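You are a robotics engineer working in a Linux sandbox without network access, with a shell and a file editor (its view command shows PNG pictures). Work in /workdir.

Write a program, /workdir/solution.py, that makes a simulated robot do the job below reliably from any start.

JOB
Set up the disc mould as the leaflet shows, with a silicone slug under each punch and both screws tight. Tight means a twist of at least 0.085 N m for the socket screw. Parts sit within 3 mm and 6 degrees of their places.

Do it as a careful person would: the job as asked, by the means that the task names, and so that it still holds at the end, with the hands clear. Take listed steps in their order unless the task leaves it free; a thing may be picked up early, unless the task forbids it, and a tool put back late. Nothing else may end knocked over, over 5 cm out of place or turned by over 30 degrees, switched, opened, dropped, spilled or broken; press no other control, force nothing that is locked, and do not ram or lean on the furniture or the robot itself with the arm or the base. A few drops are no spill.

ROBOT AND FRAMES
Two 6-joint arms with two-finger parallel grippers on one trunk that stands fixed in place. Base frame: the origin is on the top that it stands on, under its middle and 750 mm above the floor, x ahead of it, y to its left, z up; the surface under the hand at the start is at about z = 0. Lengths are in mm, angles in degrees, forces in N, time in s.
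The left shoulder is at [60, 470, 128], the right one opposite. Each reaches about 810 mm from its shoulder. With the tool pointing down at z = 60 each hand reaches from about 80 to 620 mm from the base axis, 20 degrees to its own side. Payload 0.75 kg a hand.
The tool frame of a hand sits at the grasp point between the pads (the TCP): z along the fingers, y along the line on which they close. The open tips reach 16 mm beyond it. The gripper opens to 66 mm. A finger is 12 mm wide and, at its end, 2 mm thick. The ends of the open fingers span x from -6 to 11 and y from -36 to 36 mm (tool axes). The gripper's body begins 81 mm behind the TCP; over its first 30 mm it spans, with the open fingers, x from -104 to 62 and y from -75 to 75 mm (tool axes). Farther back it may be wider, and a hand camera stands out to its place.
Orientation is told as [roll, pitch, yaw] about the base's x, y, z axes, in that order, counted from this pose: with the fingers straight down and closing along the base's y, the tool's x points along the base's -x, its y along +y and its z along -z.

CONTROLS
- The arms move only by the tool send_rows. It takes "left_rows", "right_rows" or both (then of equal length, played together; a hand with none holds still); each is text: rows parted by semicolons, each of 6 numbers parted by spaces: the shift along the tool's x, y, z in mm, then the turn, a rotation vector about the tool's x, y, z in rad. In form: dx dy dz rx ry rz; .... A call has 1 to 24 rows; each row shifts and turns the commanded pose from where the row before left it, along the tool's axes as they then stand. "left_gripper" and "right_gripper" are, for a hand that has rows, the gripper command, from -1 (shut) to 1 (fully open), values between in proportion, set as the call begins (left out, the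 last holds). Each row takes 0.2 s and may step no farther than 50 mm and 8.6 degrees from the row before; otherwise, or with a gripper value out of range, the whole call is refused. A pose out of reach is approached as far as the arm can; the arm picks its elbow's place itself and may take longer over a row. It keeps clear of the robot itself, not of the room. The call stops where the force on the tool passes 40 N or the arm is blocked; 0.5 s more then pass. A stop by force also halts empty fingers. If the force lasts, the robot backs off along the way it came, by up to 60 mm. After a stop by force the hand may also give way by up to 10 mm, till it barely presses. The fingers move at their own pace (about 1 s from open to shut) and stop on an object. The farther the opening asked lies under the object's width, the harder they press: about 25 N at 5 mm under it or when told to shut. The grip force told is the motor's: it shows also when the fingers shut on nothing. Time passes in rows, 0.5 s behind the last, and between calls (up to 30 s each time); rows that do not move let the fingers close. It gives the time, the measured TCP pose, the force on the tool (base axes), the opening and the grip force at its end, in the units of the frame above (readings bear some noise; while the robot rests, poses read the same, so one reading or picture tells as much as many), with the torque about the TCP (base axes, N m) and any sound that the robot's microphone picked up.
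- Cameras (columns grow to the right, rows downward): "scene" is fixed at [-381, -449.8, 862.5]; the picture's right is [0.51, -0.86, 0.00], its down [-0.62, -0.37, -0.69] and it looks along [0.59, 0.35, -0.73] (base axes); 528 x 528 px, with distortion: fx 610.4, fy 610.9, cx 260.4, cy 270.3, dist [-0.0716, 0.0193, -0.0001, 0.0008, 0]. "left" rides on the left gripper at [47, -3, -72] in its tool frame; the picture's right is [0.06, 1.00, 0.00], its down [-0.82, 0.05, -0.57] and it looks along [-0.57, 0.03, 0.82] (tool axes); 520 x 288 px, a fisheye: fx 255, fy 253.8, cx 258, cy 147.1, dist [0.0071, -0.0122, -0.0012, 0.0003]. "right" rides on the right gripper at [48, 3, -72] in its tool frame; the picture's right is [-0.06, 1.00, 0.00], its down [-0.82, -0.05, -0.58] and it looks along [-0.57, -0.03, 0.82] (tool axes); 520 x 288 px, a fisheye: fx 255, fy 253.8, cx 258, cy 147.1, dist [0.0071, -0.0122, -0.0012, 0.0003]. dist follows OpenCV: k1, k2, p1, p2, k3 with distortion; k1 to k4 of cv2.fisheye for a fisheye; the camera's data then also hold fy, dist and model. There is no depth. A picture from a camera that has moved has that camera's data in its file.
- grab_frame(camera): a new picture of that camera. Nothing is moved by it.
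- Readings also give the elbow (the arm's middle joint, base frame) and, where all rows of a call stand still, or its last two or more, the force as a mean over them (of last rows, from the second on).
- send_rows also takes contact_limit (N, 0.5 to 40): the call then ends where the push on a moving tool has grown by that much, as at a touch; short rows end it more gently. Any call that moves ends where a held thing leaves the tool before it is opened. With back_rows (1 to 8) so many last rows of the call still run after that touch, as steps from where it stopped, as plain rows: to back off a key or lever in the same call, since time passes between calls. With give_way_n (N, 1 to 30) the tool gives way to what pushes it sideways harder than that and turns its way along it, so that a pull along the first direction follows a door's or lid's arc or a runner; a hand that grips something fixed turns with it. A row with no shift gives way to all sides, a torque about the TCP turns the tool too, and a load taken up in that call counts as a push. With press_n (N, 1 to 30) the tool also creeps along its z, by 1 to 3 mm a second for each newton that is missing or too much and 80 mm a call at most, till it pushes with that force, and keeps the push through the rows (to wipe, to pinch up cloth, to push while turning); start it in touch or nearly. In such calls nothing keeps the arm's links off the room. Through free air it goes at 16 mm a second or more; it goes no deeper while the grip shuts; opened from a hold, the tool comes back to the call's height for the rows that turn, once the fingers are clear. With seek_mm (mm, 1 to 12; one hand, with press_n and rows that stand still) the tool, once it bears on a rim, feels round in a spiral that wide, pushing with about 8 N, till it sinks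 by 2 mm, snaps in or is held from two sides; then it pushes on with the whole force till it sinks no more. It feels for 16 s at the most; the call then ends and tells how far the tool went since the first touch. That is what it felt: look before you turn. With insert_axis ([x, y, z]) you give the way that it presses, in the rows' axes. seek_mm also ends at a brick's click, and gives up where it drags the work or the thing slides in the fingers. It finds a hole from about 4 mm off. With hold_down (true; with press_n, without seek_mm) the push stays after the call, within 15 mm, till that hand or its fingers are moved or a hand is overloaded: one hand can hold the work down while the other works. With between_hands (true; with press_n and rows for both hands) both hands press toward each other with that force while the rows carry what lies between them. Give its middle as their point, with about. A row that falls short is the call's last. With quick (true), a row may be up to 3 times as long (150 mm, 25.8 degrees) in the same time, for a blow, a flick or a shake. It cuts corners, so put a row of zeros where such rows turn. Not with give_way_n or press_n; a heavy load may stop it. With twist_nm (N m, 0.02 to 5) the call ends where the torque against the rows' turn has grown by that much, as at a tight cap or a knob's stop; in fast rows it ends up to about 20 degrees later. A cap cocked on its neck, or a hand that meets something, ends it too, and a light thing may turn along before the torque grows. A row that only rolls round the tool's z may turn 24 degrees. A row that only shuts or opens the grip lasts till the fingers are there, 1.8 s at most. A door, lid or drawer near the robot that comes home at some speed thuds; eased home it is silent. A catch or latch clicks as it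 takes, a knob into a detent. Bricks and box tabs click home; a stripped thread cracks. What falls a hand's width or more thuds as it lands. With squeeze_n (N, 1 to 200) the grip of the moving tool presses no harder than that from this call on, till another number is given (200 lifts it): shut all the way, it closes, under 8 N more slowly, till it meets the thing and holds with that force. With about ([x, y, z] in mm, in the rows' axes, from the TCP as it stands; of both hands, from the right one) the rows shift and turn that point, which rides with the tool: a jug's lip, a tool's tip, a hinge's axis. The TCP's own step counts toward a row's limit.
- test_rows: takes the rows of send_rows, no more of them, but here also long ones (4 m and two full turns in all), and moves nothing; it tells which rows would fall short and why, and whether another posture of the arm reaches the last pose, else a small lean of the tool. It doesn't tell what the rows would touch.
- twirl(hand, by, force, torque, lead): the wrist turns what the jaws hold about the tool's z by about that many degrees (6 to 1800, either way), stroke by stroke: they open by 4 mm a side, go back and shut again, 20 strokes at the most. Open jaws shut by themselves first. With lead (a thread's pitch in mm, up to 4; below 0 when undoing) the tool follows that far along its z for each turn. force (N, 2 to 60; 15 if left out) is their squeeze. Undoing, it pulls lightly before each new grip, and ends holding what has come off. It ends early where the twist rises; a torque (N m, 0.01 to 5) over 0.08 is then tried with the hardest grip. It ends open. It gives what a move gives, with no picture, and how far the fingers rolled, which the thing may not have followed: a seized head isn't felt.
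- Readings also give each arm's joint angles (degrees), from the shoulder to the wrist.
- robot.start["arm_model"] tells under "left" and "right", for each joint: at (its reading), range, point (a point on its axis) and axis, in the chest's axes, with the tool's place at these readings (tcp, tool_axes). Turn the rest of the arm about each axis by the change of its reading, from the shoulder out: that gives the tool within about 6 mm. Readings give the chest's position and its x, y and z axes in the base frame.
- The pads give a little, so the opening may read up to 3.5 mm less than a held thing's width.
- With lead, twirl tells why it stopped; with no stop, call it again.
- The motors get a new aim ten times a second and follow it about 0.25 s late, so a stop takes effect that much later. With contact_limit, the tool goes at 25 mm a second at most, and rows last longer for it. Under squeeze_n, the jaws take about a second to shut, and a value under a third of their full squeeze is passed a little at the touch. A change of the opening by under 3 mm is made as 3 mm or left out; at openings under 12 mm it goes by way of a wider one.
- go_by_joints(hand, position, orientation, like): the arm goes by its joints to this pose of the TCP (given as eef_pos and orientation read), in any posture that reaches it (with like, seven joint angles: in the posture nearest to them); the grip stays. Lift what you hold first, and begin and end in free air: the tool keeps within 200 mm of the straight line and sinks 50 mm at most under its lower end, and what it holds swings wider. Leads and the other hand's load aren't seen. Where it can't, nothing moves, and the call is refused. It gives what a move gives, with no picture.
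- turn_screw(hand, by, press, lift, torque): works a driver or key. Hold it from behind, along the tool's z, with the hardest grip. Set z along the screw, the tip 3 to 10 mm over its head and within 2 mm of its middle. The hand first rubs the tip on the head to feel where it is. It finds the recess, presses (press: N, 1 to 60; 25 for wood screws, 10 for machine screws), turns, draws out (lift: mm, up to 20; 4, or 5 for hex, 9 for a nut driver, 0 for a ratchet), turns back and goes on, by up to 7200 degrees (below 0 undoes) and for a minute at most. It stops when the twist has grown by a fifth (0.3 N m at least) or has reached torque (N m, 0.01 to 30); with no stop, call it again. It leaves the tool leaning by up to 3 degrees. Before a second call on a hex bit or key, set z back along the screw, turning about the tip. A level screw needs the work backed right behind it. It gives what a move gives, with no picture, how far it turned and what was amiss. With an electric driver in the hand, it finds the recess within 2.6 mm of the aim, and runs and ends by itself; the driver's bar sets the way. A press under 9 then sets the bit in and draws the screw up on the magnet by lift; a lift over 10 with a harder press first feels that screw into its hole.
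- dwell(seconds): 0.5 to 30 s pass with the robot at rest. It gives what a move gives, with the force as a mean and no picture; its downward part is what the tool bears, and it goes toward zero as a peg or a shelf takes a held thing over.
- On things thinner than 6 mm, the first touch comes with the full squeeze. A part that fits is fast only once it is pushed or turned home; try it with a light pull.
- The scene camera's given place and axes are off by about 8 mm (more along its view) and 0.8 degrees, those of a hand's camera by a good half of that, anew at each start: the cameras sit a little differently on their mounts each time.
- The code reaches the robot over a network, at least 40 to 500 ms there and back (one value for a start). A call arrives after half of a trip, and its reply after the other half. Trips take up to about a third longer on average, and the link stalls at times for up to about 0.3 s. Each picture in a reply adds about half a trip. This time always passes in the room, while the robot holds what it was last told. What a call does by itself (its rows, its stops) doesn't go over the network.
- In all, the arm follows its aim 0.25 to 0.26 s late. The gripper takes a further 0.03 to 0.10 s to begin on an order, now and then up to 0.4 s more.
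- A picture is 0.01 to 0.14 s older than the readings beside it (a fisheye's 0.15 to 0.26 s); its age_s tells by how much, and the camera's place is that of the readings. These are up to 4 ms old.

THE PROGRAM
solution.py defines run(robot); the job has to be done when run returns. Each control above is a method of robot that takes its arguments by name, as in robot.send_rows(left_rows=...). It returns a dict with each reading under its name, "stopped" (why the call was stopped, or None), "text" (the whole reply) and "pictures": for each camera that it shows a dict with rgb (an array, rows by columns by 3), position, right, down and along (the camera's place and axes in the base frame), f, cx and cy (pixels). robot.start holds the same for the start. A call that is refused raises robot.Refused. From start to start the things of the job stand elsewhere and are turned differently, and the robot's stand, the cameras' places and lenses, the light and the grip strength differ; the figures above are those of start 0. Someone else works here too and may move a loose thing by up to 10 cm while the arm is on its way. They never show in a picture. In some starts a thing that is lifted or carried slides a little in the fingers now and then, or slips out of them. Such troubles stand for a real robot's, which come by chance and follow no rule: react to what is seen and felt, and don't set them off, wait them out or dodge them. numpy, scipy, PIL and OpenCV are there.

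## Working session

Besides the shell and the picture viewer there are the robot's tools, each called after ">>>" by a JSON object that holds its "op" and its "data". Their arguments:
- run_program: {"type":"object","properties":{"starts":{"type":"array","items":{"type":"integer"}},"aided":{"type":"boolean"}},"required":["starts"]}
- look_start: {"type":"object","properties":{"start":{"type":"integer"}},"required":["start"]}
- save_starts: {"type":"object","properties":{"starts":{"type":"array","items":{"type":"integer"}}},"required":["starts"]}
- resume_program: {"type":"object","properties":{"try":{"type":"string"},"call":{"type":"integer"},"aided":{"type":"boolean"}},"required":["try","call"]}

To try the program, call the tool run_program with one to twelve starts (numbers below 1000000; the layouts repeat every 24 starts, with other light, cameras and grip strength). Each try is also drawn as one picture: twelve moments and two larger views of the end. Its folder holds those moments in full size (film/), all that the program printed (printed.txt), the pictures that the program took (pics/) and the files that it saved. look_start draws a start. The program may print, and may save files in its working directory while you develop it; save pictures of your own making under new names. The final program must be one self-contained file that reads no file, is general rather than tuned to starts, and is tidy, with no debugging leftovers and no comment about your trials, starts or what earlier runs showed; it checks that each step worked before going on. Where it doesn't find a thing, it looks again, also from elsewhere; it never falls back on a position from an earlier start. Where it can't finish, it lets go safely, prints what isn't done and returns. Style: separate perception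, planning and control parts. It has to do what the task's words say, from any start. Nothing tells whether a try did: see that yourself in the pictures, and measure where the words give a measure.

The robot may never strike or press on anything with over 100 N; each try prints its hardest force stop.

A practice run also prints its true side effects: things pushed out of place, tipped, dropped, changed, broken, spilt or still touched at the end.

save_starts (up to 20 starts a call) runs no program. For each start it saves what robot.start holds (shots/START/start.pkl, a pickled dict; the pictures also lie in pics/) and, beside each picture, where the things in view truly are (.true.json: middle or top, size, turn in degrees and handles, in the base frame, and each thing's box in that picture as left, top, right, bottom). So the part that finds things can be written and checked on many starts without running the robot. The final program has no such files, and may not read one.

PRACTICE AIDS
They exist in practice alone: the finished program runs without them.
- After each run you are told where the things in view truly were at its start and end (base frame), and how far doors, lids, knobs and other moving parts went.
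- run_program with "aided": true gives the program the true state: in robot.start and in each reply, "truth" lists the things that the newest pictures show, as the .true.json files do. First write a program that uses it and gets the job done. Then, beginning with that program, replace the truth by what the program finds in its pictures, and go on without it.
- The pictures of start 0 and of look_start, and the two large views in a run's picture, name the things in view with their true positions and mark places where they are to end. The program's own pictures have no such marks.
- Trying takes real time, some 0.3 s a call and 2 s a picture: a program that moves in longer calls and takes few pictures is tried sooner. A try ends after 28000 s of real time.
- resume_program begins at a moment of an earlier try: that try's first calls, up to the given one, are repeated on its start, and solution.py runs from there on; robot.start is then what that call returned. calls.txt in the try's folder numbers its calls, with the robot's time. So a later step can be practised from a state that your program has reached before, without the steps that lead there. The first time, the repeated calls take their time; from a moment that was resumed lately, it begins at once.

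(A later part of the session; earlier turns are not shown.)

```bash
cd /workdir && cat src/26_bench.py src/30_kin.py
```

```text
# ======================================================================================================
# Perception: what lies where
# ======================================================================================================

HELD_SPREAD = spread((0.7, 0.3, 0.5), (0.8, 2.0, 1))
SLID_SPREAD = spread((3.0, 0.5, 4.0), (2, 8, 3))
SLIDES = [step_pose((x, 0, z, 0, np.radians(pivot), 0)) for x in (-4, 0, 4) for z in (-3, 0, 3, 7) for pivot in (-10, 0, 10)]
COCKINGS = [pose()] + [pose(rotation=turn(axis)) for axis in ring(0, 0, 0, np.radians(9), 5)[0]]


@dataclass(eq=False)
class Holder(Thing):
    """The mould or the rack, with what stands in it. Members are in its frame, and the first is its own body."""
    members: list

    @property
    def whole(self):
        return Stack(tuple(self.members))


@dataclass(eq=False)
class Held(Thing):
    """A thing in the tool's frame. Fits start from its anchor, so that their errors do not add up."""
    anchor: np.ndarray
    width: float


def upright(matrix, level=None):
    return flat_pose(*matrix[:2, 3], yaw_of(matrix), matrix[2, 3] if level is None else level)


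def within(picture, camera, thing):
    """The share of a thing's top that lies in the picture, and not too far off."""
    points = carry(inv(camera) @ thing.pose, thing.shape.face())
    return np.mean(picture.shows(picture.project(points)) & (norm(points, axis=1) < 420))


def shows_ring_in_bore(picture, camera_insert, radius, height):
    """How clearly a picture shows a ring that lies down in an insert's bore, from 0 to 1."""
    eye, (points, tangents) = inv(camera_insert)[:3, 3], ring(0, 0, height, radius, 48)
    at_mouth = points + (eye - points) * (INSERT.height - height) / (eye[2] - height)
    seen = (norm(at_mouth[:, :2], axis=1) < INSERT.bore - 1) & picture.shows(picture.project(carry(camera_insert, points)))
    if seen.sum() < 8:
        return 0.0
    pixels, normals = pixels_and_normals(picture, camera_insert, points[seen], tangents[seen])
    offsets, strength = picture.edges_across(pixels, normals, 3)
    return (strength * np.exp(-0.5 * offsets ** 2)).max(1).mean()


class Bench:
    """The things on the bench, as the pictures have shown them."""

    def __init__(self, calibration):
        self.calibration = calibration
        self.mould = self.rack = self.leaflet = None
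        self.keys = []
        self.slots = [Thing(shape, pose((x, 0, z))) for shape, x, z in RACK_SLOTS]
        self.racked = [Thing(RACK, pose()), *self.slots]
        self.loose = []
        self.mirages = []
        self.missed_at = None

    def things(self, without=None):
        """Everything that is known, in the base frame."""
        joined = [Thing(member.shape, holder.pose @ member.pose) for holder in (self.mould, self.rack) if holder
                  for member in holder.members if without not in (holder, member)]
        return joined + [thing for thing in (*self.loose, self.leaflet) if thing and thing is not without]

    def blockers(self, camera, without=None):
        return [thing.seen_from(camera) for thing in (*self.things(without), *MAST)]

    def pose_of(self, part):
        return at_rest(part.shape, self.rack.pose @ part.pose if part in self.racked else part.pose)

    def spares(self, shape):
        return [part for part in self.loose + (self.racked if self.rack else []) if part.shape is shape]

    def forget(self, part):
        for known in (self.racked, self.loose):
            if part in known:
                known.remove(part)

    def refute(self, part):
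        """Forgets a part that a close look has not borne out. What is refuted twice is not believed again."""
        self.mirages.append(Thing(part.shape, self.pose_of(part)))
        self.missed_at = self.mirages[-1].middle
        self.forget(part)

    def is_mirage(self, thing):
        return sum(old.shape is thing.shape and old.fallen == thing.fallen and norm(old.middle - thing.middle) < 10
                   for old in self.mirages) > 1

    def fits_of(self, thing, pictures):
        """For each picture that should show a thing, its fit there."""
        pairs = []
        for picture in pictures:
            camera = self.calibration.camera(picture)
            if within(picture, camera, thing) > 0.4:
                blockers = self.blockers(camera, thing)
                fit = fit_resting(picture, camera, thing, spread((4, 4, 2), (0.6, 0.6, 5 if thing.fallen else 2)), star(4, 3),
                                  COARSE[1:], blockers, thing.whole if isinstance(thing, Holder) else None)
                if not looks_like(picture, thing.shape, fit.pose, blockers, thing.fallen):
                    fit.score = min(fit.score, 0.3)
                pairs += [(picture, fit)] * bool(fit.seen > 0.3)
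        return pairs

    def candidates(self, shape, pictures, fallen=False, least_support=0.04):
        """Things of one shape that are not known yet, those that most pictures agree on first."""
        found, others = [], [*self.things(), *MAST]
        for picture in pictures:
            camera = self.calibration.camera(picture)
            fits = find_loose(picture, camera, shape, others)
            if fallen and shape.rests:
                fits += find_fallen(picture, camera, shape, others + self.keys)
            for fit in fits:
                seen = on_bench(shape, camera @ fit.pose)
                found += ([Holder(RACK, seen @ flat_pose(0, 0, half), self.racked) for half in (0, 180)] if shape is RACK
                          else [Thing(shape, seen)])
        distinct = [a for k, a in enumerate(found) if not self.is_mirage(a)
                    and not any(norm(pose_gap(a.pose, b.pose) * (1, 1, 1, 9, 9, 9)) < 5 for b in found[:k])]
        support = {thing: sum(fit.seen ** 2 * (fit.score - 0.5) for _, fit in self.fits_of(thing, pictures))
                   for thing in distinct}
        ranked = []
        for thing in sorted(distinct, key=lambda thing: -support[thing]):
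            apart = max(18, shape.height / 2)
            if support[thing] > least_support and all(norm(thing.middle - other.middle) > apart for other in ranked):
                ranked.append(thing)
        note('cands', shape.name, [(t.middle[:2].round().tolist(), round(tilt_of(t.pose)), round(yaw_of(t.pose)), round(float(support[t]), 2)) for t in ranked])  #DEV
        return ranked

    def learn_from(self, thing, pictures):
        """Calibrates the arms on a flat thing."""
        for picture, fit in self.fits_of(thing, pictures):
            if fit.score > (0.6 if thing is self.rack else 0.75) and fit.seen > 0.45:
                self.calibration.add(picture, fit, thing)

    def find_mould(self, pictures):
        """Finds the bolster with arms that are not calibrated yet, and takes a first calibration from it."""
        sightings = [(picture, fit) for picture in pictures
                     for fit in find_loose(picture, self.calibration.camera(picture), BOLSTER, list(MAST), rough=True)]
        sightings.sort(key=lambda pair: -pair[1].seen * (pair[1].score - 0.65))
        mould, chosen = None, {}
        for picture, fit in sightings:
            seen = upright(self.calibration.camera(picture) @ fit.pose, 0.0)
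            note('bolster', picture.side, '%.2f %.2f' % (fit.score, fit.seen), seen[:2, 3], round(yaw_of(seen)))  #DEV
            mould = mould or Holder(BOLSTER, seen, [Thing(BOLSTER, pose())])
            if abs(wrap(yaw_of(seen) - yaw_of(mould.pose))) < 15 and norm(seen[:3, 3] - mould.place) < 70:
                chosen.setdefault(picture.side, (picture, fit))
        if len(chosen) < len(self.calibration.arms):
            return False
        self.mould = mould
        for picture, fit in chosen.values():
            self.calibration.add(picture, fit, mould)
        return True

    def find_mould_again(self, pictures):
        """Finds the mould, with all that is in it, by its uppermost plate."""
        plate = [member for member in self.mould.members if isinstance(member.shape, Block)][-1]
        best = (0.08, None)
        for picture in pictures:
            camera = self.calibration.camera(picture)
            for guess in Overhead(picture, camera, plate.place[2] + plate.shape.height, 2.5).matches(plate.shape, 2):
                for half in (0, 180):
                    fit = fit_shape(picture, self.mould.whole, inv(camera) @ guess @ flat_pose(0, 0, half) @ inv(plate.pose),
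                                    spread((4, 4, 2), (0.6, 0.6, 3)), COARSE[1:])
                    best = max(best, (fit.seen * (fit.score - 0.6), camera @ fit.pose), key=first_of)
        if best[1] is not None:
            self.mould.pose = upright(best[1], 0.0)
        return best[1] is not None

    def find_leaflet(self, pictures):
        self.leaflet = None
        self.leaflet = fit_leaflet(np.vstack([paper_rim(p, self.calibration.camera(p), self.things()) for p in pictures]))

    def find_rack(self, pictures):
        """Looks for the rack, unless the pictures bear out its known place or do not show that."""
        if self.rack is None or max((fit.score for _, fit in self.fits_of(self.rack, pictures)), default=1) < 0.55:
            self.rack = None
            self.rack = next(iter(self.candidates(RACK, pictures)), None)

    def find_in_rack(self, shape, pictures):
        """Looks into the rack's slots for this shape that are thought to be empty."""
        self.find_rack(pictures)
        for slot in self.slots:
            if self.rack and slot.shape is shape and slot not in self.racked:
                self.racked.append(slot)
                part = Thing(shape, self.pose_of(slot))
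                seen = [self.see_spare(picture, slot) is not None for picture in pictures
                        if within(picture, self.calibration.camera(picture), part) > 0.9]
                if self.is_mirage(part) or sum(seen) < max(len(seen) / 2, 1):
                    self.racked.remove(slot)

    def find_spares(self, shape, count, pictures, **options):
        """Makes up the known parts of a shape to this count, as far as the pictures show more."""
        missing = count - len(self.spares(shape))
        if missing > 0:
            self.loose += self.candidates(shape, pictures, **options)[:missing]

    def find_key(self, pictures):
        self.keys = [Thing(KEY_ROOM, stand.pose) for stand in self.candidates(KEY_STAND, pictures)[:1]]

    def see_holder(self, picture, holder, blockers=(), guess=None):
        """The pose at which a picture shows the mould or the rack; None if it is not near its place.

        Its known place follows if it has been pushed.
        """
        camera = self.calibration.camera(picture)
        guess = inv(camera) @ (holder.pose if guess is None else guess)
        fit = fit_around(picture, holder.whole, guess, spread((2, 2, 2.5), (0.35, 0.35, 0.5)),
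                         [pose(UP * z) for z in (0, -3, 3)], COARSE[2:], blockers)
        if fit.score < 0.6 and fit.seen > 0.12:
            fit = fit_around(picture, holder.whole, guess, spread((5, 5, 2.5), (0.35, 0.35, 2.5)), star(7), COARSE, blockers)
        note('  group %s %.2f %.2f' % (holder.shape.name, fit.score, fit.seen), step_of(inv(guess) @ fit.pose) * DEG)  #DEV
        if fit.score < 0.55 or fit.seen < 0.12:
            return None
        seen = camera @ fit.pose
        if norm(pose_gap(seen, holder.pose) * (1, 1, 0, 0, 0, 80)) > 2.5:
            holder.pose = upright(seen, 0.0)
        return seen

    def see_member(self, picture, mould, member, blockers=(), rise=0.0, cocked=False):
        """The fit, in the mould's frame, of a part that is in it. It may stand higher by up to rise, or be cocked."""
        camera_mould = inv(self.calibration.camera(picture)) @ mould
        others = [*blockers, *(Thing(m.shape, camera_mould @ m.pose) for m in self.mould.members if m is not member)]
        tilt = 5.0 if cocked else 0.05 + rise / 12
        covariance = spread((1.5, 1.5, rise / 3) if cocked else (0.4, 0.4, 0.2 + rise / 3), (tilt, tilt, 0.5))
        offsets = [pose(UP * z) @ cocking for z in np.arange(0, rise + 1, 3) for cocking in (COCKINGS if cocked else [pose()])]
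        fit = fit_around(picture, member.shape, camera_mould @ member.pose, covariance, offsets, FINE[1:], others)
        if rise and not has_its_colour(picture, member.shape, fit.pose, others):
            fit.score = min(fit.score, 0.3)
        fit.pose = inv(camera_mould) @ fit.pose
        return fit

    def see_slug(self, picture, mould, slug):
        """Above zero if a picture shows the top of a slug down in its insert, below zero if it shows the bare bottom."""
        insert = min((m for m in self.mould.members if m.shape is INSERT), key=lambda m: norm(m.place - slug.place))
        camera_insert = inv(self.calibration.camera(picture)) @ mould @ self.see_member(picture, mould, insert).pose
        eye = inv(camera_insert)[:3, 3] - UP * INSERT.height
        if norm(eye[:2]) > 0.5 * eye[2]:
            return 0.0
        return (shows_ring_in_bore(picture, camera_insert, SLUG_TOP_RADIUS, BORE_BOTTOM + SLUG_THICKNESS)
                - shows_ring_in_bore(picture, camera_insert, INSERT.bore, BORE_BOTTOM))

    def see_mould_with(self, picture, member):
        """The mould's pose in a picture, whether this part is in it or not; None if it is not near its place."""
        filled = self.see_holder(picture, Holder(BOLSTER, self.mould.pose, self.mould.members + [member]))
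        return self.see_holder(picture, self.mould) if filled is None else filled

    def judge(self, picture, mould, member, expected):
        """1 if a picture shows a part at home in the mould, -1 if it shows that it is not, and else 0."""
        if member.shape is SLUG:
            evidence = self.see_slug(picture, mould, member)
            note('  judge slug %.2f' % evidence)  #DEV
            return int(evidence > 0.1) - int(evidence < -0.15)
        fit = self.see_member(picture, mould, member, rise=5.0)
        off = abs(fit.pose[2, 3] - member.place[2])
        note('  judge %.2f %.2f' % (fit.score, fit.seen), pose_gap(fit.pose, member.pose) * DEG)  #DEV
        if fit.seen < 0.25:
            return 0
        return int(fit.score > (0.55 if expected else 0.68) and off < 3) - int(fit.score < 0.52 or off > 4)

    def see_spare(self, picture, part, guess=None):
        """Where a picture shows a part that is still to be set in; None if it is not near its place or the guess."""
        camera, reach = self.calibration.camera(picture), 6.0 if guess is None else 2.0
        if guess is None and part in self.racked:
            rack = self.see_holder(picture, self.rack)
            if rack is not None:
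                guess, reach = at_rest(part.shape, rack @ part.pose), 2.0
        thing = Thing(part.shape, self.pose_of(part) if guess is None else guess)
        blockers, flat = self.blockers(camera, part), isinstance(part.shape, Block)
        fit = fit_resting(picture, camera, thing, spread((reach, reach, 2 if flat else 0.3), (0.3, 0.3, 3)), star(reach),
                          COARSE if reach > 3 else FINE, blockers)
        note('  spare %s %.2f %.2f' % (part.shape.name, fit.score, fit.seen), pose_gap(camera @ fit.pose, thing.pose) * DEG)  #DEV
        coloured = any(has_its_colour(picture, part.shape, fit.pose, blockers, fallen) for fallen in (thing.fallen, True))
        return at_rest(part.shape, camera @ fit.pose) if fit.score > 0.5 and coloured else None

    def see_held(self, picture, held):
        """Updates a held part's pose in the tool's frame. Returns the fit's score.

        A part slides out of the fingers far more readily than into them, so it takes less to believe that.
        """
        mount = self.calibration.mount(picture.side)
        guess, pinch = inv(mount) @ held.anchor, inv(held.anchor) @ pose(PINCH)

        def merit(slid):
            outward = step_of(inv(guess @ pinch) @ slid.pose @ pinch)[2] > 2.2
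            return slid.score - (0.35 if not outward else 0.2 if held.shape is SLUG else 0.08)

        fit = fit_shape(picture, held.shape, guess, spread_in(pinch, HELD_SPREAD), FINE[1:])
        slid = max((fit_shape(picture, held.shape, guess, spread_in(pinch, SLID_SPREAD),
                              start=guess @ pinch @ slide @ inv(pinch)) for slide in SLIDES), key=merit)
        note('  held %.2f %.2f' % (fit.score, fit.seen), step_of(inv(pinch) @ inv(guess) @ fit.pose @ pinch) * DEG, 'slid %.2f' % slid.score, step_of(inv(pinch) @ inv(guess) @ slid.pose @ pinch) * DEG, picture.opening, 'ADOPT' * int(merit(slid) > fit.score))  #DEV
        if merit(slid) > fit.score:
            fit, held.anchor = slid, mount @ slid.pose
        held.pose = mount @ fit.pose
        return fit.score


# ======================================================================================================
# Planning: kinematics
# ======================================================================================================

SIDES = ("left", "right")
WAIST, SHOULDER, ELBOW, FOREARM, PITCH, ROLL = np.eye(6)


class Arm:
    """Kinematics of one arm. Joints, in degrees: waist, shoulder, elbow, forearm roll, wrist pitch, wrist roll."""

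    UPPER = np.array([59.55, 0.0, 300.0])
    FOREARM = 300.0
    HAND = 199.7
    LOW = np.array([-170.0, -100.0, 22.0, -100.0, 12.0, -171.0])
    HIGH = np.array([170.0, 66.0, 165.0, 100.0, 122.0, 171.0])

    def __init__(self, side):
        self.sign = 1 if side == "right" else -1
        self.shoulder = np.array([60.0, -470.0 * self.sign, 128.0])

    def chain(self, joints):
        """The joints' axes, a point on each, and the tool's pose."""
        s = self.sign
        local_axes = ((0, 0, s), (0, 1, 0), (0, 1, 0), (s, 0, 0), (0, 1, 0), (s, 0, 0))
        links = ((0, 0, 0), self.UPPER, (self.FOREARM, 0, 0), (0, 0, 0), (0, 0, 0), (self.HAND, 0, 0))
        rotation, point, axes, points = np.eye(3), self.shoulder, [], []
        for angle, axis, link in zip(np.radians(joints - np.array([0, 0, 90, 0, 0, 0])), local_axes, links):
            axes.append(rotation @ axis)
            points.append(point)
            rotation = rotation @ turn(np.multiply(axis, angle))
            point = point + rotation @ link
        return np.array(axes), np.array(points), pose(point, rotation @ turn((0, np.pi / 2, 0)))

    def tool(self, joints):
        return self.chain(joints)[2]

    def jacobian(self, joints, point=None):
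        """Shift of a point on the tool and turn of the tool, per degree of each joint."""
        axes, points, tool = self.chain(joints)
        point = tool[:3, 3] if point is None else point
        return np.radians(np.vstack([np.cross(axes, point - points).T, axes.T]))

    def joints(self, tool):
        """Joints for a tool pose, with the elbow up and the wrist bent down; stretched where out of reach."""
        wrist = tool[:3, 3] - self.HAND * tool[:3, 2] - self.shoulder
        azimuth = np.arctan2(wrist[1], wrist[0])
        upper, span = norm(self.UPPER), norm(wrist)
        at_shoulder = np.arccos(np.clip((upper ** 2 + span ** 2 - self.FOREARM ** 2) / (2 * upper * span), -1, 1))
        at_elbow = np.arccos(np.clip((upper ** 2 + self.FOREARM ** 2 - span ** 2) / (2 * upper * self.FOREARM), -1, 1))
        crank = np.arctan2(self.UPPER[0], self.UPPER[2])
        shoulder = np.pi / 2 - np.arcsin(wrist[2] / span) - at_shoulder - crank
        elbow = np.pi - at_elbow + crank
        forearm = turn(UP * azimuth) @ turn((0, shoulder + elbow - np.pi / 2, 0))
        m = forearm.T @ tool[:3, :3] @ turn((0, -np.pi / 2, 0))
        wrist_joints = (self.sign * np.arctan2(m[1, 0], -m[2, 0]), np.arccos(np.clip(m[0, 0], -1, 1)),
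                        self.sign * np.arctan2(m[0, 1], m[0, 2]))
        return np.degrees(np.r_[self.sign * azimuth, shoulder, elbow, wrist_joints])

    def margin(self, joints):
        """Degrees to the nearest joint limit."""
        return min((joints - self.LOW).min(), (self.HIGH - joints).min())

    def overhang(self, joints):
        """How far the top of the upper arm leans out behind the shoulder, away from the bench's middle."""
        return -self.UPPER[2] * np.sin(np.radians(joints[1])) * np.sin(np.radians(joints[0]))

    def between(self, start, end, pace=38.0):
        """Joints on the way from start to end, near enough to each other for one row each, slower at both ends."""
        samples = [self.tool(start + (end - start) * share) for share in np.linspace(0, 1, 5)]
        gaps = np.array([pose_gap(a, b) for a, b in zip(samples, samples[1:])])
        count = int(4 * max(norm(gaps[:, :3], axis=1).max(), 290 * norm(gaps[:, 3:], axis=1).max()) / pace) + 1
        shares = np.r_[0.4, np.arange(1, count), count - 0.4, count] / count
        return [start + (end - start) * share for share in shares]


def tool_at(place, heading, lean=0.0):
    """The tool's pose with its camera facing this way, and its fingers leaning forward; in degrees."""
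    return pose(place, turn(UP * np.radians(heading)) @ turn((0, -np.radians(lean), 0)) @ TOOL_DOWN)


def steering(slopes, shift, yaw=None):
    """The turns of waist, shoulder and one wrist joint that make a small shift; with the roll, also a small yaw."""
    axes, roll = ([0, 1, 2], []) if yaw is None else ([0, 1, 2, 5], [5])
    joints = max(([0, 1, wrist, *roll] for wrist in (3, 4)), key=lambda set_: abs(np.linalg.det(slopes[np.ix_(axes, set_)])))
    turns = np.zeros(6)
    turns[joints] = np.linalg.solve(slopes[np.ix_(axes, joints)], np.r_[shift, 0, 0, yaw or 0][axes])
    return turns
```

```bash
cd /workdir && cat src/32_plan.py src/34_grasp.py
```

```text
# ======================================================================================================
# Planning: clearances and paths
# ======================================================================================================

# Balls (x, y, z, radius) that cover the gripper, in the tool's frame; a finger's y counts from the half opening.
FINGER_BALLS = np.array([(0.5, 1, 14.5, 1.8), (6.5, 1, 14.5, 1.8), (-1, 2.5, 8, 3), (7, 2.5, 8, 3), (-3, 4.5, 0, 4.5),
                         (7, 4.5, 0, 4.5), (-5, 7, -10, 7), (8, 7, -10, 7), (-9, 11, -25, 11), (8, 11, -25, 11),
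                         (-12, 13, -45, 16), (12, 13, -45, 16), (0, 13, -62, 20)], float)
BODY_BALLS = np.array([(0, y, -85, 26) for y in (-62, -31, 0, 31, 62)]
                      + [(x, y, z, 30) for x, z in ((-95, -117), (-68, -122)) for y in (-10, 10)]
                      + [(-35, 0, -115, 32), (48, 0, -82, 19), (0, 0, -120, 40), (0, 0, -160, 40), (0, 0, -200, 42)], float)
LINK_RADIUS = 38.0
MOST_OVERHANG = {"left": 150.0, "right": 48.0}

MAST = (Thing(Round("mast", "grey", ((51.0, 0.0, 42.0), (37.0, 42.0, 102.0))), pose()),
        Thing(Round("pole", "grey", ((21.0, 0.0, 600.0),)), pose((-3, 0, 95), turn((0, np.radians(-18), 0)))))
ARM_FOOT = Round("arm's foot", "black", ((108.0, 0.0, 72.0), (50.0, 72.0, 150.0)))


class Space:
    """The room that one hand has among obstacles, with its fingers so far open and perhaps a thing in them."""

    def __init__(self, side, obstacles, opening, held=None):
        self.side, self.arm = side, Arm(side)
        self.obstacles = [*obstacles, *MAST, Thing(ARM_FOOT, pose(self.arm.shoulder * (1, 1, 0)))]
        fingers = FINGER_BALLS + (0, opening / 2, 0, 0)
        self.balls = np.vstack([fingers, fingers * (1, -1, 1, 1), BODY_BALLS])
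        if held is not None:
            skin = carry(held.pose, held.shape.skin())
            self.balls = np.vstack([self.balls, np.c_[skin, np.full(len(skin), 4.0)]])

    def clearance(self, postures):
        """For each posture, the least gap to anything. Past a joint limit it is below zero."""
        centres, limits = [], []
        for joints in postures:
            _, points, tool = self.arm.chain(joints)
            forearm = points[2] + np.linspace(0, 0.85, 6)[:, None] * (points[4] - points[2])
            centres.append(np.vstack([carry(tool, self.balls[:, :3]), forearm]))
            limits.append(min(5 * self.arm.margin(joints), MOST_OVERHANG[self.side] - self.arm.overhang(joints)))
        centres, radii = np.array(centres), np.r_[self.balls[:, 3], np.full(6, LINK_RADIUS)]
        gaps = centres[..., 2] + np.where(radii > 10, 0, 6)
        flat = centres.reshape(-1, 3)
        for thing in self.obstacles:
            gaps = np.minimum(gaps, thing.shape.distance(carry(inv(thing.pose), flat)).reshape(gaps.shape))
        limits = np.array(limits)
        return np.minimum((gaps - radii).min(1), np.where(limits < 0, limits, np.inf))

    def postures(self, tools):
        """Joints for tool poses, and their clearances; out of reach they are far below zero."""
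        postures = [self.arm.joints(tool) for tool in tools]
        reached = [norm(pose_gap(self.arm.tool(joints), tool)[:3]) < 0.5 for joints, tool in zip(postures, tools)]
        return np.array(postures), np.where(reached, self.clearance(postures), -100.0)

    def passable(self, start, end, slack):
        """Whether the way keeps its distance; near its ends, as much as these ends have will do."""
        count = int(np.abs((end - start) / (3, 3, 3, 8, 6, 10)).max()) + 3
        gaps = self.clearance(np.linspace(start, end, count))
        steps = np.arange(count)
        return np.all(gaps >= np.minimum(slack, np.minimum(gaps[0] + 2 * steps, gaps[-1] + 2 * steps[::-1]) - 1.5))

    def stations(self, start, end):
        """Postures that a path from start to end may go by, the shortest detours first."""
        over = [self.arm.joints(shifted(self.arm.tool(joints), shift + UP * rise))
                for joints in (start, (start + end) / 2, end) for rise in (35, 80, 130)
                for shift in [0 * UP, *ring(0, 0, 0, 0.8 * rise, 6)[0]]]
        high = [np.array([waist, shoulder, elbow, 0, pitch, roll])
                for waist in (start[0], (start[0] + end[0]) / 2, end[0], 40, 65)
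                for shoulder, elbow, pitch in ((-8, 100, 105), (-8, 85, 110), (5, 85, 100))
                for roll in (start[5], (start[5] + end[5]) / 2, end[5])]
        options = np.array(over + high)
        options = options[self.clearance(options) > 20]
        return sorted(options, key=lambda via: effort(start, via) + effort(via, end))

    def path(self, start, end):
        """Stations in joint space after the start."""
        for slack in (20.0, 8.0):
            if self.passable(start, end, slack):
                return [end]
            stations = self.stations(start, end)
            outward, inward = [], []
            for via in stations:
                leaves, arrives = self.passable(start, via, slack), self.passable(via, end, slack)
                if leaves and arrives:
                    return [via, end]
                outward += [via] * bool(leaves)
                inward += [via] * bool(arrives)
            for first, second in sorted(itertools.product(outward[:12], inward[:12]), key=lambda pair: effort(*pair)):
                if self.passable(first, second, slack):
                    return [first, second, end]
        raise Trouble(f"the {self.side} arm finds no free way")


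def effort(start, end):
    return norm((end - start) * (1, 1, 1, 0.4, 0.5, 0.15))


# ======================================================================================================
# Planning: grasps, strokes and views
# ======================================================================================================

@dataclass(frozen=True)
class Handling:
    """How a kind of part is taken. A lean is the fingers' angle against the part's axis, in degrees."""
    side: str              # the hand that is tried first
    grip: float            # how high over the part's foot the pads hold it
    depth: float           # how far the fingertips reach past that
    leans: tuple           # the least and the greatest lean with which it can be set in
    best_lean: float = 0.0
    slack: float = 8.0     # how much wider than the part the fingers open to let go


HANDLING = {
    INSERT: Handling("left", 29.0, 5.0, (-24, 24)),
    RETAINER: Handling("left", 7.5, 4.0, (-24, 24)),
    PRESS_PLATE: Handling("left", 7.5, 4.0, (-24, 24)),
    SCREW: Handling("right", 22.5, 4.0, (-48, 32), slack=16.0),
    SLUG: Handling("right", 8.5, 2.0, (-8, 8)),
    PUNCH: Handling("right", 20.0, 5.0, (-24, 32), best_lean=8.0),
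    PILLAR: Handling("right", 58.0, 5.0, (-48, 32)),
    THERMOMETER: Handling("right", 41.0, 6.0, (-48, 32), best_lean=16.0),
}
WIDEST_OPENING, OPENING_ROOMS = 66.0, (18.0, 9.0)
HOVER, LIFT = 26.0, 42.0
MOST_LEAN = 52.5
SCREW_HOME, SCREW_PITCH, SCREW_GRIP, TURNING_OPENING = 20.0, 1.0, 22.8, 20.0


@dataclass(frozen=True)
class Seat:
    """A part's place in the bolster's frame, with the heights of its foot at the hole's rim and at home."""
    shape: object
    place: tuple
    rim: float
    home: float
    fall: float = 0.0   # how far above home the fingers have to let go

    def at(self, height):
        return flat_pose(*self.place, 0, height)

    def opens_in(self, member):
        """Whether the hole's rim lies in the top of this member of the mould."""
        rim = carry(inv(member.pose), [(*self.place, self.rim)])
        return abs(rim[0, 2] - member.shape.height) < 1 and member.shape.distance(rim)[0] < 1


def sides_for(shape):
    return sorted(SIDES, key=lambda side: side != HANDLING[shape].side)


def depth_of(shape, lean):
    return max(HANDLING[shape].depth, 4.0 * (abs(lean) > 20))


def grip_on(shape, lean):
    """The tool's pose on a part, in the part's frame, and the part's width between the fingers."""
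    height = HANDLING[shape].grip if abs(lean) < 60 else np.mean(max(shape.steps)[1:])
    if isinstance(shape, Block):
        width = shape.width
    else:
        width = 2 * max(radius for radius, low, high in shape.steps if low <= height <= high)
    return tool_at(UP * height, 0, lean) @ pose(UP * depth_of(shape, lean) - PINCH), width


def lean_of(tool_part):
    return np.degrees(np.arctan2(-tool_part[0, 2], -tool_part[2, 2]))


def overhang(shape, tool_part):
    """How far a part reaches up between the fingers."""
    return PINCH[2] - carry(tool_part, shape.skin())[:, 2].min()


def lies(tilt):
    return 45 < tilt < 135


def spins_of(shape, tilt=0.0):
    """The turns about its own axis at which a part that rests at this tilt can be gripped."""
    if lies(tilt):
        return [half + aside for half in (0, 180) for aside in (0, -12, 12, -24, 24)]
    return range(0, 360, 180 if isinstance(shape, Block) else 15)


def tilts_of(shape):
    """The tilts at which a part can be put down, the most upright first."""
    return shape.rests if shape in RACKED else (0, *shape.rests)


@dataclass(frozen=True)
class Grasp:
    part: Thing
    side: str
    lean: float
    spin: float
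    opening: float

    def frame(self, part_pose):
        """The part's pose, turned about its axis so that the fingers close along its y."""
        return part_pose @ flat_pose(0, 0, self.spin)

    def tool(self, part_pose):
        """The tool's pose, raised where the fingertips would meet the bench."""
        tool = self.frame(part_pose) @ grip_on(self.part.shape, self.lean)[0]
        lowest = carry(tool, np.vstack(Fingers(self.opening).both([Fingers.TIP_NEAR, Fingers.TIP_FAR])))[:, 2].min()
        return shifted(tool, UP * max(min(part_pose[2, 3], 0) + 0.6 - lowest, 0))

    def shallowness(self, part_pose):
        """What it costs that the bench keeps the fingertips from closing around the part's middle."""
        nominal = self.frame(part_pose) @ grip_on(self.part.shape, self.lean)[0]
        _, aside, lost = carry(inv(self.tool(part_pose)) @ nominal, PINCH) - PINCH
        return np.inf if lost > depth_of(self.part.shape, self.lean) - 0.5 else 4 * abs(aside) + lost ** 2

    def resembles(self, other):
        return (self.part is other.part and self.side == other.side and abs(self.lean - other.lean) < 10
                and abs(wrap(self.spin - other.spin)) < 35)


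def raised(tool, rises):
    return [shifted(tool, UP * rise) for rise in rises]


def drawn_back(tool, distance):
    return tool @ pose(-UP * distance)


def strain(space, tools):
    """How ill a tool pose, and the ones near it that follow, suit the arm; infinite where they will not do."""
    if 180 - tilt_of(tools[0]) > MOST_LEAN or space.arm.margin(space.arm.joints(tools[0])) < 0:
        return np.inf
    postures, gaps = space.postures(tools)
    if gaps.min() < 0.5 or np.abs(postures - postures[0]).max() > 60:
        return np.inf
    _, _, elbow, forearm, pitch, roll = postures[0]
    return (20 / (gaps.min() + 1) + (forearm / 25) ** 2 + abs(roll) / 70 + (max(50 - elbow, 0) / 12) ** 2
            + (max(40 - pitch, 0) / 12) ** 2 + 4 / (1 + min(space.arm.margin(joints) for joints in postures)))


def plan_seating(bench, side, seat, tool_part, width):
    """The strain and the spin of the easiest way to hold a part, which has this pose in the hand, into its seat."""
    handling = HANDLING[seat.shape]
    if not handling.leans[0] - 6 < lean_of(tool_part) < handling.leans[1] + 6:
        return np.inf, None
    space = Space(side, bench.things(), min(width + handling.slack, WIDEST_OPENING))
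    depth, goal = seat.rim - seat.home - seat.fall, bench.mould.pose @ seat.at(seat.home + seat.fall)
    return min((strain(space, raised(goal @ flat_pose(0, 0, spin) @ inv(tool_part), (0, depth + 8, depth + HOVER))), spin)
               for spin in spins_of(seat.shape))


def free_spots(bench, arm, shape):
    """Places on the bench that have room for a part and suit the arm, the best first."""
    spots = np.array([(x, y, 8.0) for x in range(40, 341, 20) for y in range(-360, 361, 20)])
    room = np.min([thing.shape.distance(carry(inv(thing.pose), spots))
                   for thing in (*bench.things(), *bench.keys, *MAST)], axis=0)
    costs = (3 * np.maximum(np.abs(norm((arm.shoulder - spots)[:, :2], axis=1) - 345) - 35, 0)
             + 0.1 * norm(spots - bench.mould.place, axis=1)
             - 3 * np.minimum(room, shape.height / 2 + 50 + 50 * isinstance(shape, Block)))
    return spots[np.argsort(costs)[:60:4]]


def rests_at(bench, side, held, spot, tilt):
    """The strains and the poses with which a held part can be put down at a spot, the easiest first."""
    obstacles, opening = bench.things() + bench.keys, min(held.width + HANDLING[held.shape].slack, WIDEST_OPENING)
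    empty, loaded = Space(side, obstacles, opening), Space(side, obstacles, opening, held)
    options = []
    for yaw, spin in itertools.product(range(0, 360, 15), (0, 180) if lies(tilt) else [0]):
        rest = resting(held.shape, spot, yaw, tilt) @ flat_pose(0, 0, spin)
        cost = strain(empty, [rest @ inv(held.pose)])
        if np.isfinite(cost):
            options.append((cost + strain(loaded, raised(rest @ inv(held.pose), (8, HOVER + 8))), rest))
    return sorted((option for option in options if np.isfinite(option[0])), key=first_of)


class Route:
    """Plans how a part gets to its seat: by one grasp if that will do, else by being put down better in between.

    The goal of a grasp is the seat (None), or the tilt at which the part is to be put down.
    """

    def __init__(self, bench, seat, failed=()):
        self.bench, self.seat, self.shape, self.failed = bench, seat, seat.shape, failed
        self.handling = HANDLING[seat.shape]
        self.goals = (None, *tilts_of(seat.shape))
        self.known_costs = {}

    def seating_costs(self, side):
        least, greatest = self.handling.leans
        for lean in range(least, greatest + 1, 8):
            part_tool, width = grip_on(self.shape, lean)
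            yield (abs(lean - self.handling.best_lean) / 6
                   + plan_seating(self.bench, side, self.seat, inv(part_tool), width)[0]), lean

    def resting_costs(self, side, tilt):
        spots = free_spots(self.bench, Arm(side), self.shape)[:2]
        for lean in range(-176, 177, 8):
            if abs(abs(lean) - tilt) < (MOST_LEAN - 4 if self.shape.rests else 41):
                part_tool, width = grip_on(self.shape, lean)
                held = Held(self.shape, inv(part_tool), inv(part_tool), width)
                costs = [cost for spot in spots for cost, _ in rests_at(self.bench, side, held, spot, tilt)]
                yield abs(abs(lean) - tilt) / 12 + min(costs, default=np.inf) / 2, lean

    def lean_costs(self, side, goal):
        """How ill the leans suit a goal, the best first."""
        if (side, goal) not in self.known_costs:
            self.known_costs[side, goal] = sorted(self.seating_costs(side) if goal is None
                                                  else self.resting_costs(side, goal))
        return self.known_costs[side, goal]

    def easiest_grasp(self, parts, side, goal, obstacles, room):
        best = (np.inf, None)
        for (cost, lean), part in itertools.product(self.lean_costs(side, goal), parts):
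            if cost >= best[0]:
                break
            part_pose, (part_tool, width) = self.bench.pose_of(part), grip_on(self.shape, lean)
            opening, back = min(width + room, WIDEST_OPENING), overhang(self.shape, inv(part_tool)) + HOVER
            space = Space(side, self.bench.things(without=part) + obstacles, opening)
            for spin in spins_of(self.shape, tilt_of(part_pose)):
                grasp = Grasp(part, side, lean, spin, opening)
                tool = grasp.tool(part_pose)
                way = raised(tool, (0, LIFT / 2, LIFT)) + [drawn_back(tool, 12), drawn_back(tool, back)]
                total = (cost + grasp.shallowness(part_pose) + 30 * sum(map(grasp.resembles, self.failed))
                         + strain(space, way))
                best = min(best, (total, grasp), key=first_of)
        return best

    def best_grasp(self, parts, goals, obstacles, room):
        """The strain and the grasp for the first of these goals that can be reached."""
        for goal, side in itertools.product(goals, sides_for(self.shape)):
            cost, grasp = self.easiest_grasp(parts, side, goal, obstacles, room)
            if grasp:
                return cost, grasp
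        return np.inf, None

    def grasp(self, parts):
        """The best grasp on any of these parts. It has room around the fingers and keeps off the hex key, if it can."""
        for obstacles, room in itertools.product((self.bench.keys, []), OPENING_ROOMS):
            _, grasp = self.best_grasp(parts, self.goals, obstacles, room)
            if grasp:
                return grasp
        raise Trouble(f"no grasp suits the {self.shape.name}")

    def rest(self, side, held):
        """A pose in which to put down the held part: as upright as may be, and so that the next grasp gets further."""
        for tilt in tilts_of(self.shape):
            further, any_rest = self.goals[:self.goals.index(tilt)], None
            for spot in free_spots(self.bench, Arm(side), self.shape):
                rests = rests_at(self.bench, side, held, spot, tilt)
                options = [(cost / 2 + self.best_grasp([Thing(self.shape, rest)], further, self.bench.keys,
                                                       OPENING_ROOMS[0])[0], rest)
                           for cost, rest in (rests if lies(tilt) or isinstance(self.shape, Block) else rests[:1])]
                cost, rest = min(options, key=first_of, default=(np.inf, None))
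                if np.isfinite(cost):
                    return rest
                any_rest = rest if any_rest is None else any_rest
            if any_rest is not None:
                return any_rest
        raise Trouble(f"there is no place to put the {self.shape.name} down")


def turning_pose(foot, heading):
    """The tool's pose with the fingertips around the head of a screw whose foot is here."""
    return tool_at(foot + UP * SCREW_GRIP, heading) @ pose(-PINCH)


def plan_strokes(obstacles, foot):
    """The arm, and the first and the last heading, of the longest clockwise stroke around a screw."""
    options = []
    for side in SIDES:
        space = Space(side, obstacles, TURNING_OPENING)
        reach = (foot - space.arm.shoulder)[:2]
        headings = np.degrees(np.arctan2(reach[1], reach[0])) + np.arange(-150.0, 151.0, 10.0)
        postures, low = space.postures([turning_pose(foot + 3 * UP, heading) for heading in headings])
        _, high = space.postures([turning_pose(foot + HOVER * UP, heading) for heading in headings])
        for free, run in itertools.groupby(range(len(headings)), lambda k: low[k] > 3.0 and high[k] > 8):
            run = list(run)
            if free and len(run) > 8:
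                spare = max(1, (len(run) - 25) // 2)
                first, last = headings[run[-1 - spare]], headings[run[spare]]
                options.append((first - last - 8 * max(60 - postures[0][2], 0) - norm(reach) / 10, side, first, last))
    if not options:
        raise Trouble("there is no room to turn the screw")
    return max(options)[1:]


PARK = np.array([35.0, -8.0, 100.0, 0.0, 112.0, 0.0])
NEAR_VIEW, FAR_VIEW = np.array([0, -8, 105, 0, 112, 0.0]), np.array([0, 6, 83, 0, 103, 0.0])
SURVEY = {"left": [NEAR_VIEW + WAIST * waist for waist in (35, 62, 87, 112)]
          + [FAR_VIEW + WAIST * waist for waist in (96, 81, 66, 51)],
          "right": [NEAR_VIEW + WAIST * waist for waist in (10, 35, 65, 95)]
          + [FAR_VIEW + WAIST * waist for waist in (90, 74, 58, 42)]}


def bearing_to(arm, place):
    return np.degrees(np.arctan2(place[1] - arm.shoulder[1], place[0] - arm.shoulder[0]))


def views_of(arm, place):
    """Tool poses that show a place on the bench from near by, and from different sides."""
    bearing = bearing_to(arm, place)
    outward = flat_pose(0, 0, bearing)[:3, 0]
    return [tool_at(place * (1, 1, 0) - back * outward + height * UP, bearing + aside * arm.sign, lean)
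            for aside, back, height, lean in ((0, 60, 140, 0), (-50, 40, 120, 0), (45, 30, 120, 5), (0, 70, 110, 20))]


def views_over(arm, point):
    """Tool poses that show a point of the mould from close by: from above, and from both sides."""
    return [tool_at(point + UP * 42, bearing_to(arm, point) + aside, lean) @ pose((0, shift, 0) - PINCH)
            for aside, lean, shift in ((0, -6, 0), (0, 0, 48), (0, 0, -48), (70, -4, 0))]
```

```bash
cd /workdir && cat src/50_hand.py src/52_insert.py
```

```text
# ======================================================================================================
# Control: one hand
# ======================================================================================================

def read_pose(reply, side):
    angles = Rotation.from_euler("xyz", reply[f"{side}_orientation"], degrees=True)
    return pose(reply[f"{side}_eef_pos"], angles.as_matrix() @ TOOL_DOWN)


def rows_between(commands):
    return [step_of(inv(a) @ b) for a, b in zip(commands, commands[1:])]


class Hand:
    """Takes a hand to true poses. Its commands lead the soft joints by their sag and their friction."""

    FRICTION = np.array([0.17, 0.7, 0.33, 0.2, 0.25, 0.2])
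    ROWS_PER_CALL = 24

    def __init__(self, robot, side, calibration):
        self.robot, self.side, self.calibration = robot, side, calibration
        self.arm = calibration.arms[side]
        self.reply = robot.start
        self.command = read_pose(self.reply, side)
        self.heading = np.zeros(6)
        self.held = None

    @property
    def joints(self):
        return self.arm.joints(read_pose(self.reply, self.side))

    @property
    def tool(self):
        return self.calibration.tool(self.side, self.joints)

    @property
    def opening(self):
        return self.reply[f"{self.side}_finger_gap"]

    @property
    def squeeze(self):
        return self.reply[f"{self.side}_gripper_force"]

    @property
    def force(self):
        return np.array(self.reply[f"{self.side}_ft_force"])

    def grips(self, width):
        """Whether the shut fingers are on a thing of this width."""
        return -3.8 < self.opening - width < 1.8

    def call(self, control, **arguments):
        """Calls a control of the robot. Returns why it was stopped, if it was."""
        try:
            self.reply = control(**arguments)
        except self.robot.Refused as refusal:
            raise Trouble(f"the {self.side} arm refused a move: {refusal}") from None
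        if self.reply["stopped"]:
            self.command = read_pose(self.reply, self.side)
        return self.reply["stopped"]

    def send(self, rows, **options):
        """Sends rows. Returns why they were stopped, if they were."""
        for first in range(0, len(rows), self.ROWS_PER_CALL):
            part = rows[first:first + self.ROWS_PER_CALL]
            text = "; ".join(" ".join(f"{value:.5f}" for value in row) for row in part)
            stopped = self.call(self.robot.send_rows, **{f"{self.side}_rows": text}, **options)
            if stopped:
                return stopped
            for row in part:
                self.command = self.command @ step_pose(row)
        return None

    def insist(self, stopped):
        if stopped:
            raise Trouble(f"the {self.side} arm was {stopped}")

    def set_opening(self, opening):
        self.send(np.zeros((1, 6)), **{f"{self.side}_gripper": float(np.clip(2 * opening / WIDEST_OPENING - 1, -1, 1))})

    def command_for(self, joints):
        _, points, _ = self.arm.chain(joints)
        reach = norm((points[4] - points[1])[:2]) / 450
        return self.arm.tool(joints + np.array([0, -0.9 * reach, -0.47, 0, -0.15, 0]) + self.FRICTION * self.heading)

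    def rows_along(self, path):
        """Rows that take the joint readings along a path."""
        before, commands = self.joints, [self.command]
        for joints in path:
            moves = np.abs(joints - before) > 0.04
            self.heading = np.where(moves, np.sign(joints - before), self.heading)
            before, start = np.where(moves, joints, before), commands[-1]
            step = step_of(inv(start) @ self.command_for(joints))
            count = int(max(norm(step[:3]) / 48, norm(step[3:]) / 0.147)) + 1
            commands += [start @ step_pose(step * (k + 1) / count) for k in range(count)]
        return rows_between(commands)

    def follow(self, path):
        """Follows a path of joint readings, and comes to rest."""
        self.insist(self.send([*self.rows_along(path), np.zeros(6)]))

    def relax(self):
        """Commands the arm to stay where it is, so that it presses on nothing."""
        self.heading[:] = 0
        self.insist(self.send(self.rows_along([self.joints])))

    def regain_step(self):
        """Relaxes the arm by a command that is not a step from the last one, since a sum of rows drifts."""
        self.heading[:] = 0
        command = self.command_for(self.joints)
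        angles = Rotation.from_matrix(command[:3, :3] @ TOOL_DOWN).as_euler("xyz", degrees=True)
        try:
            self.insist(self.call(self.robot.go_by_joints, hand=self.side, position=command[:3, 3].tolist(),
                                  orientation=angles.tolist(), like=self.reply[f"{self.side}_joint angles"]))
            self.command = command
        except Trouble:
            self.relax()

    def swing(self, *stations):
        """Goes through these joint readings in free air."""
        self.regain_step()
        stations = (self.joints,) + stations
        self.follow([joints for a, b in zip(stations, stations[1:]) for joints in self.arm.between(a, b)])

    def slide(self, target, pace=12.0):
        """Goes straight to a true pose, by so many mm a row."""
        start = self.tool
        step = step_of(inv(start) @ target)
        count = int(max(norm(step[:3]), 200 * norm(step[3:])) / pace) + 1
        self.follow([self.calibration.joints(self.side, start @ step_pose(step * (k + 1) / count)) for k in range(count)])

    def rise(self, height):
        self.slide(shifted(self.tool, UP * height), 8)

    def turn_joints(self, turns, **options):
        """Turns the joints' commands by these degrees, one row each. The other joints keep theirs, and stay stuck.

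        Returns why it was stopped, if it was.
        """
        aim, commands = self.arm.joints(self.command), [self.command]
        for change in turns:
            heading = np.where(np.abs(change) > 1e-6, np.sign(change), self.heading)
            aim = aim + change + 0.8 * self.FRICTION * (heading - self.heading)
            self.heading = heading
            commands.append(self.arm.tool(aim))
        return self.send(rows_between(commands), **options)

    def nudge(self, *turns):
        self.insist(self.turn_joints(turns))

    def slopes(self, point):
        """Shift of a point of the tool, and turn of the tool, per degree of each joint."""
        tool = self.tool
        return self.arm.jacobian(self.arm.joints(tool), carry(tool, point))

    def home_in(self, target):
        """Takes the point between the fingertips to a place near by. Returns what it still misses by."""
        for attempt in range(6):
            miss, slopes = target - carry(self.tool, PINCH), self.slopes(PINCH)
            turns = steering(slopes, miss)
            turns *= norm(slopes[:3] * turns, axis=0) > 0.7 + 0.1 * attempt
            if not turns.any():
                break
            self.nudge(np.clip(0.7 * turns, -0.8, 0.8))
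        if self.heading.any():
            self.relax()
        return norm(target - carry(self.tool, PINCH))

    def look(self):
        data = self.robot.grab_frame(camera=self.side)["pictures"][self.side]
        picture = Picture(data, self.side, self.joints, self.opening)
        if self.side in self.calibration.mounts:
            picture.mask_fingers(self.calibration.mount(self.side))
        return picture


# ======================================================================================================
# Control: setting a held part into a hole, and turning a screw
# ======================================================================================================

class Probe:
    """Fine moves of a held part's foot, made with as few joints as will do.

    The force readings are too rough for light parts. A touch shows instead as a lag: the foot stays behind its
    command, and the soft arm presses with about 1.5 N for each millimetre of it. Sideways the wrist gives easily,
    so a chamfer guides the part.
    """

    TOUCH = 3.0
    ENTRY = 2.6
    MOST_FORCE = 10.0

    def __init__(self, hand):
        self.hand, self.held = hand, hand.held
        self.free_lag = self.lag

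    @property
    def pose(self):
        return self.hand.tool @ self.held.pose

    @property
    def height(self):
        return self.pose[2, 3]

    @property
    def lag(self):
        hand = self.hand
        return carry(hand.arm.tool(hand.joints) - hand.command, self.held.place)[2]

    @property
    def slopes(self):
        return self.hand.slopes(self.held.place)

    def bears(self, lag):
        """Whether the foot stays so far behind, or the force on it is more than friction accounts for."""
        return self.lag - self.free_lag > lag or self.hand.force[2] > self.MOST_FORCE

    def back_off(self):
        """Lifts the foot clear, by the shoulder alone."""
        height = self.height + 5
        for _ in range(8):
            if self.height > height:
                break
            self.hand.nudge(SHOULDER * 5 / self.slopes[2, 1])

    def enter(self, goal):
        """Comes down by the shoulder while waist and wrist steer. Tells whether the foot went in at the goal pose."""
        flat = isinstance(self.held.shape, Block)
        self.free_lag, tolerance = np.inf, 0.6
        for _ in range(36):
            before, slopes, off = self.height, self.slopes, pose_gap(goal, self.pose)
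            gap = -off[2]
            if gap < -self.ENTRY:
                return True
            if gap < 1.5 and not np.isfinite(self.free_lag):
                self.free_lag = self.lag
            if self.bears(self.TOUCH if gap < 1.5 else 2 * self.TOUCH):
                return False
            steer = steering(slopes, off[:3], off[5] if flat else None) * (1 - SHOULDER)
            miss = norm((slopes @ steer)[[0, 1, 5]] * (1, 1, 65 * flat))
            steers = miss > (0.4 if gap > 0.8 else 1.1)
            waits = gap < 4 and miss > tolerance and steers
            tolerance += 0.12 * waits
            down = 0 if waits else np.clip(gap - 2.5, 1.7, 3)
            self.hand.nudge(np.clip(0.6 * steer, -0.8, 0.8) * steers - SHOULDER * down / slopes[2, 1])
            note('     gap %.1f miss %.1f down %.1f lag %.1f' % (gap, miss, down, self.lag - self.free_lag), (self.pose - goal)[:3, 3], self.hand.force[2])  #DEV
            if down and goal[2, 3] + 0.8 < self.height < before - 0.8:
                self.free_lag = self.lag
        return False

    def sink(self, height):
        """Goes straight down to a height, or until it bears on something."""
        for _ in range(40):
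            if self.height < height or self.bears(self.TOUCH + 1):
                break
            self.hand.nudge(np.linalg.solve(self.slopes, np.r_[0, 0, -2.2, 0, 0, 0]))
        note('     sunk %.1f lag %.1f' % (self.height - height, self.lag - self.free_lag), self.hand.force[2])  #DEV

    def wiggle(self, radius, twist):
        """Leans round a circle by waist and wrist, and twists to and fro by some degrees."""
        slopes = self.slopes
        across, along = radius / norm(slopes[:2, 0]), radius / norm(slopes[:3, 4])
        offsets = [np.sin(angle / 4) * (WAIST * across * np.cos(angle) + PITCH * along * np.sin(angle)
                                        + ROLL * twist * np.sin(1.5 * angle)) for angle in np.linspace(0, 4 * np.pi, 17)]
        self.hand.nudge(*np.diff(offsets, axis=0))


class Turner:
    """Turns a screw with the fingertips, stroke by stroke. The wrist alone moves, so that the arm keeps its height."""

    SLOW, QUICK = 8.0, 21.0   # degrees a row

    def __init__(self, hand, foot, first, last):
        self.hand, self.foot, self.first, self.span = hand, foot, first, first - last
        self.squeeze = 0.0

    @property
    def start(self):
        return turning_pose(self.foot, self.first)

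    @property
    def advance(self):
        """How far one stroke takes a free screw down."""
        return SCREW_PITCH * self.span / 360

    def roll(self, degrees, pace, **options):
        """Rolls clockwise around the point between the fingertips. Returns why it was stopped, if it was."""
        arm, count = self.hand.arm, int(abs(degrees) / pace) + 1
        path = [self.hand.joints]
        centre = carry(arm.tool(path[0]), PINCH)
        for _ in range(count):
            joints = path[-1] + ROLL * arm.sign * degrees / count
            point = carry(arm.tool(joints), PINCH)
            joints[3:5] += np.linalg.solve(arm.jacobian(joints, point)[:2, 3:5], (centre - point)[:2])
            path.append(joints)
        return self.hand.turn_joints([*np.diff(path, axis=0), np.zeros(6)], quick=pace > self.SLOW, **options)

    def stroke(self, pace, **options):
        """Grips the head, rolls, opens and rolls back. Tells whether the twist asked for has ended the roll."""
        hand = self.hand
        if norm(pose_gap(hand.tool, self.start)[:3]) > 4:
            hand.slide(self.start, 5)
        hand.regain_step()
        miss = hand.home_in(carry(self.start, PINCH))
        hand.set_opening(0)
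        gripped, self.squeeze, before = hand.grips(2 * SCREW.radius), hand.squeeze, hand.joints[5]
        was = hand.opening, carry(hand.tool, PINCH) - carry(self.start, PINCH)  #DEV
        stopped = gripped and self.roll(self.span, pace, **options)
        note('  stroke', pace, options, '%.1f' % miss, *was, self.squeeze, hand.opening, carry(hand.tool, PINCH) - carry(self.start, PINCH), 'turned %.0f' % abs(hand.joints[5] - before), stopped and stopped[:90])  #DEV
        if stopped:
            hand.relax()
        hand.set_opening(TURNING_OPENING)
        if not gripped:
            raise Absent("the fingers find no screw's head")
        hand.insist(self.roll((before - hand.joints[5]) * hand.arm.sign, self.QUICK))
        return "torque grew" in (stopped or "")

    def reaches(self, twist, strokes):
        """Whether the screw bears this twist, in N m, within so many strokes."""
        return any(self.stroke(self.SLOW, twist_nm=twist) for _ in range(strokes))
```

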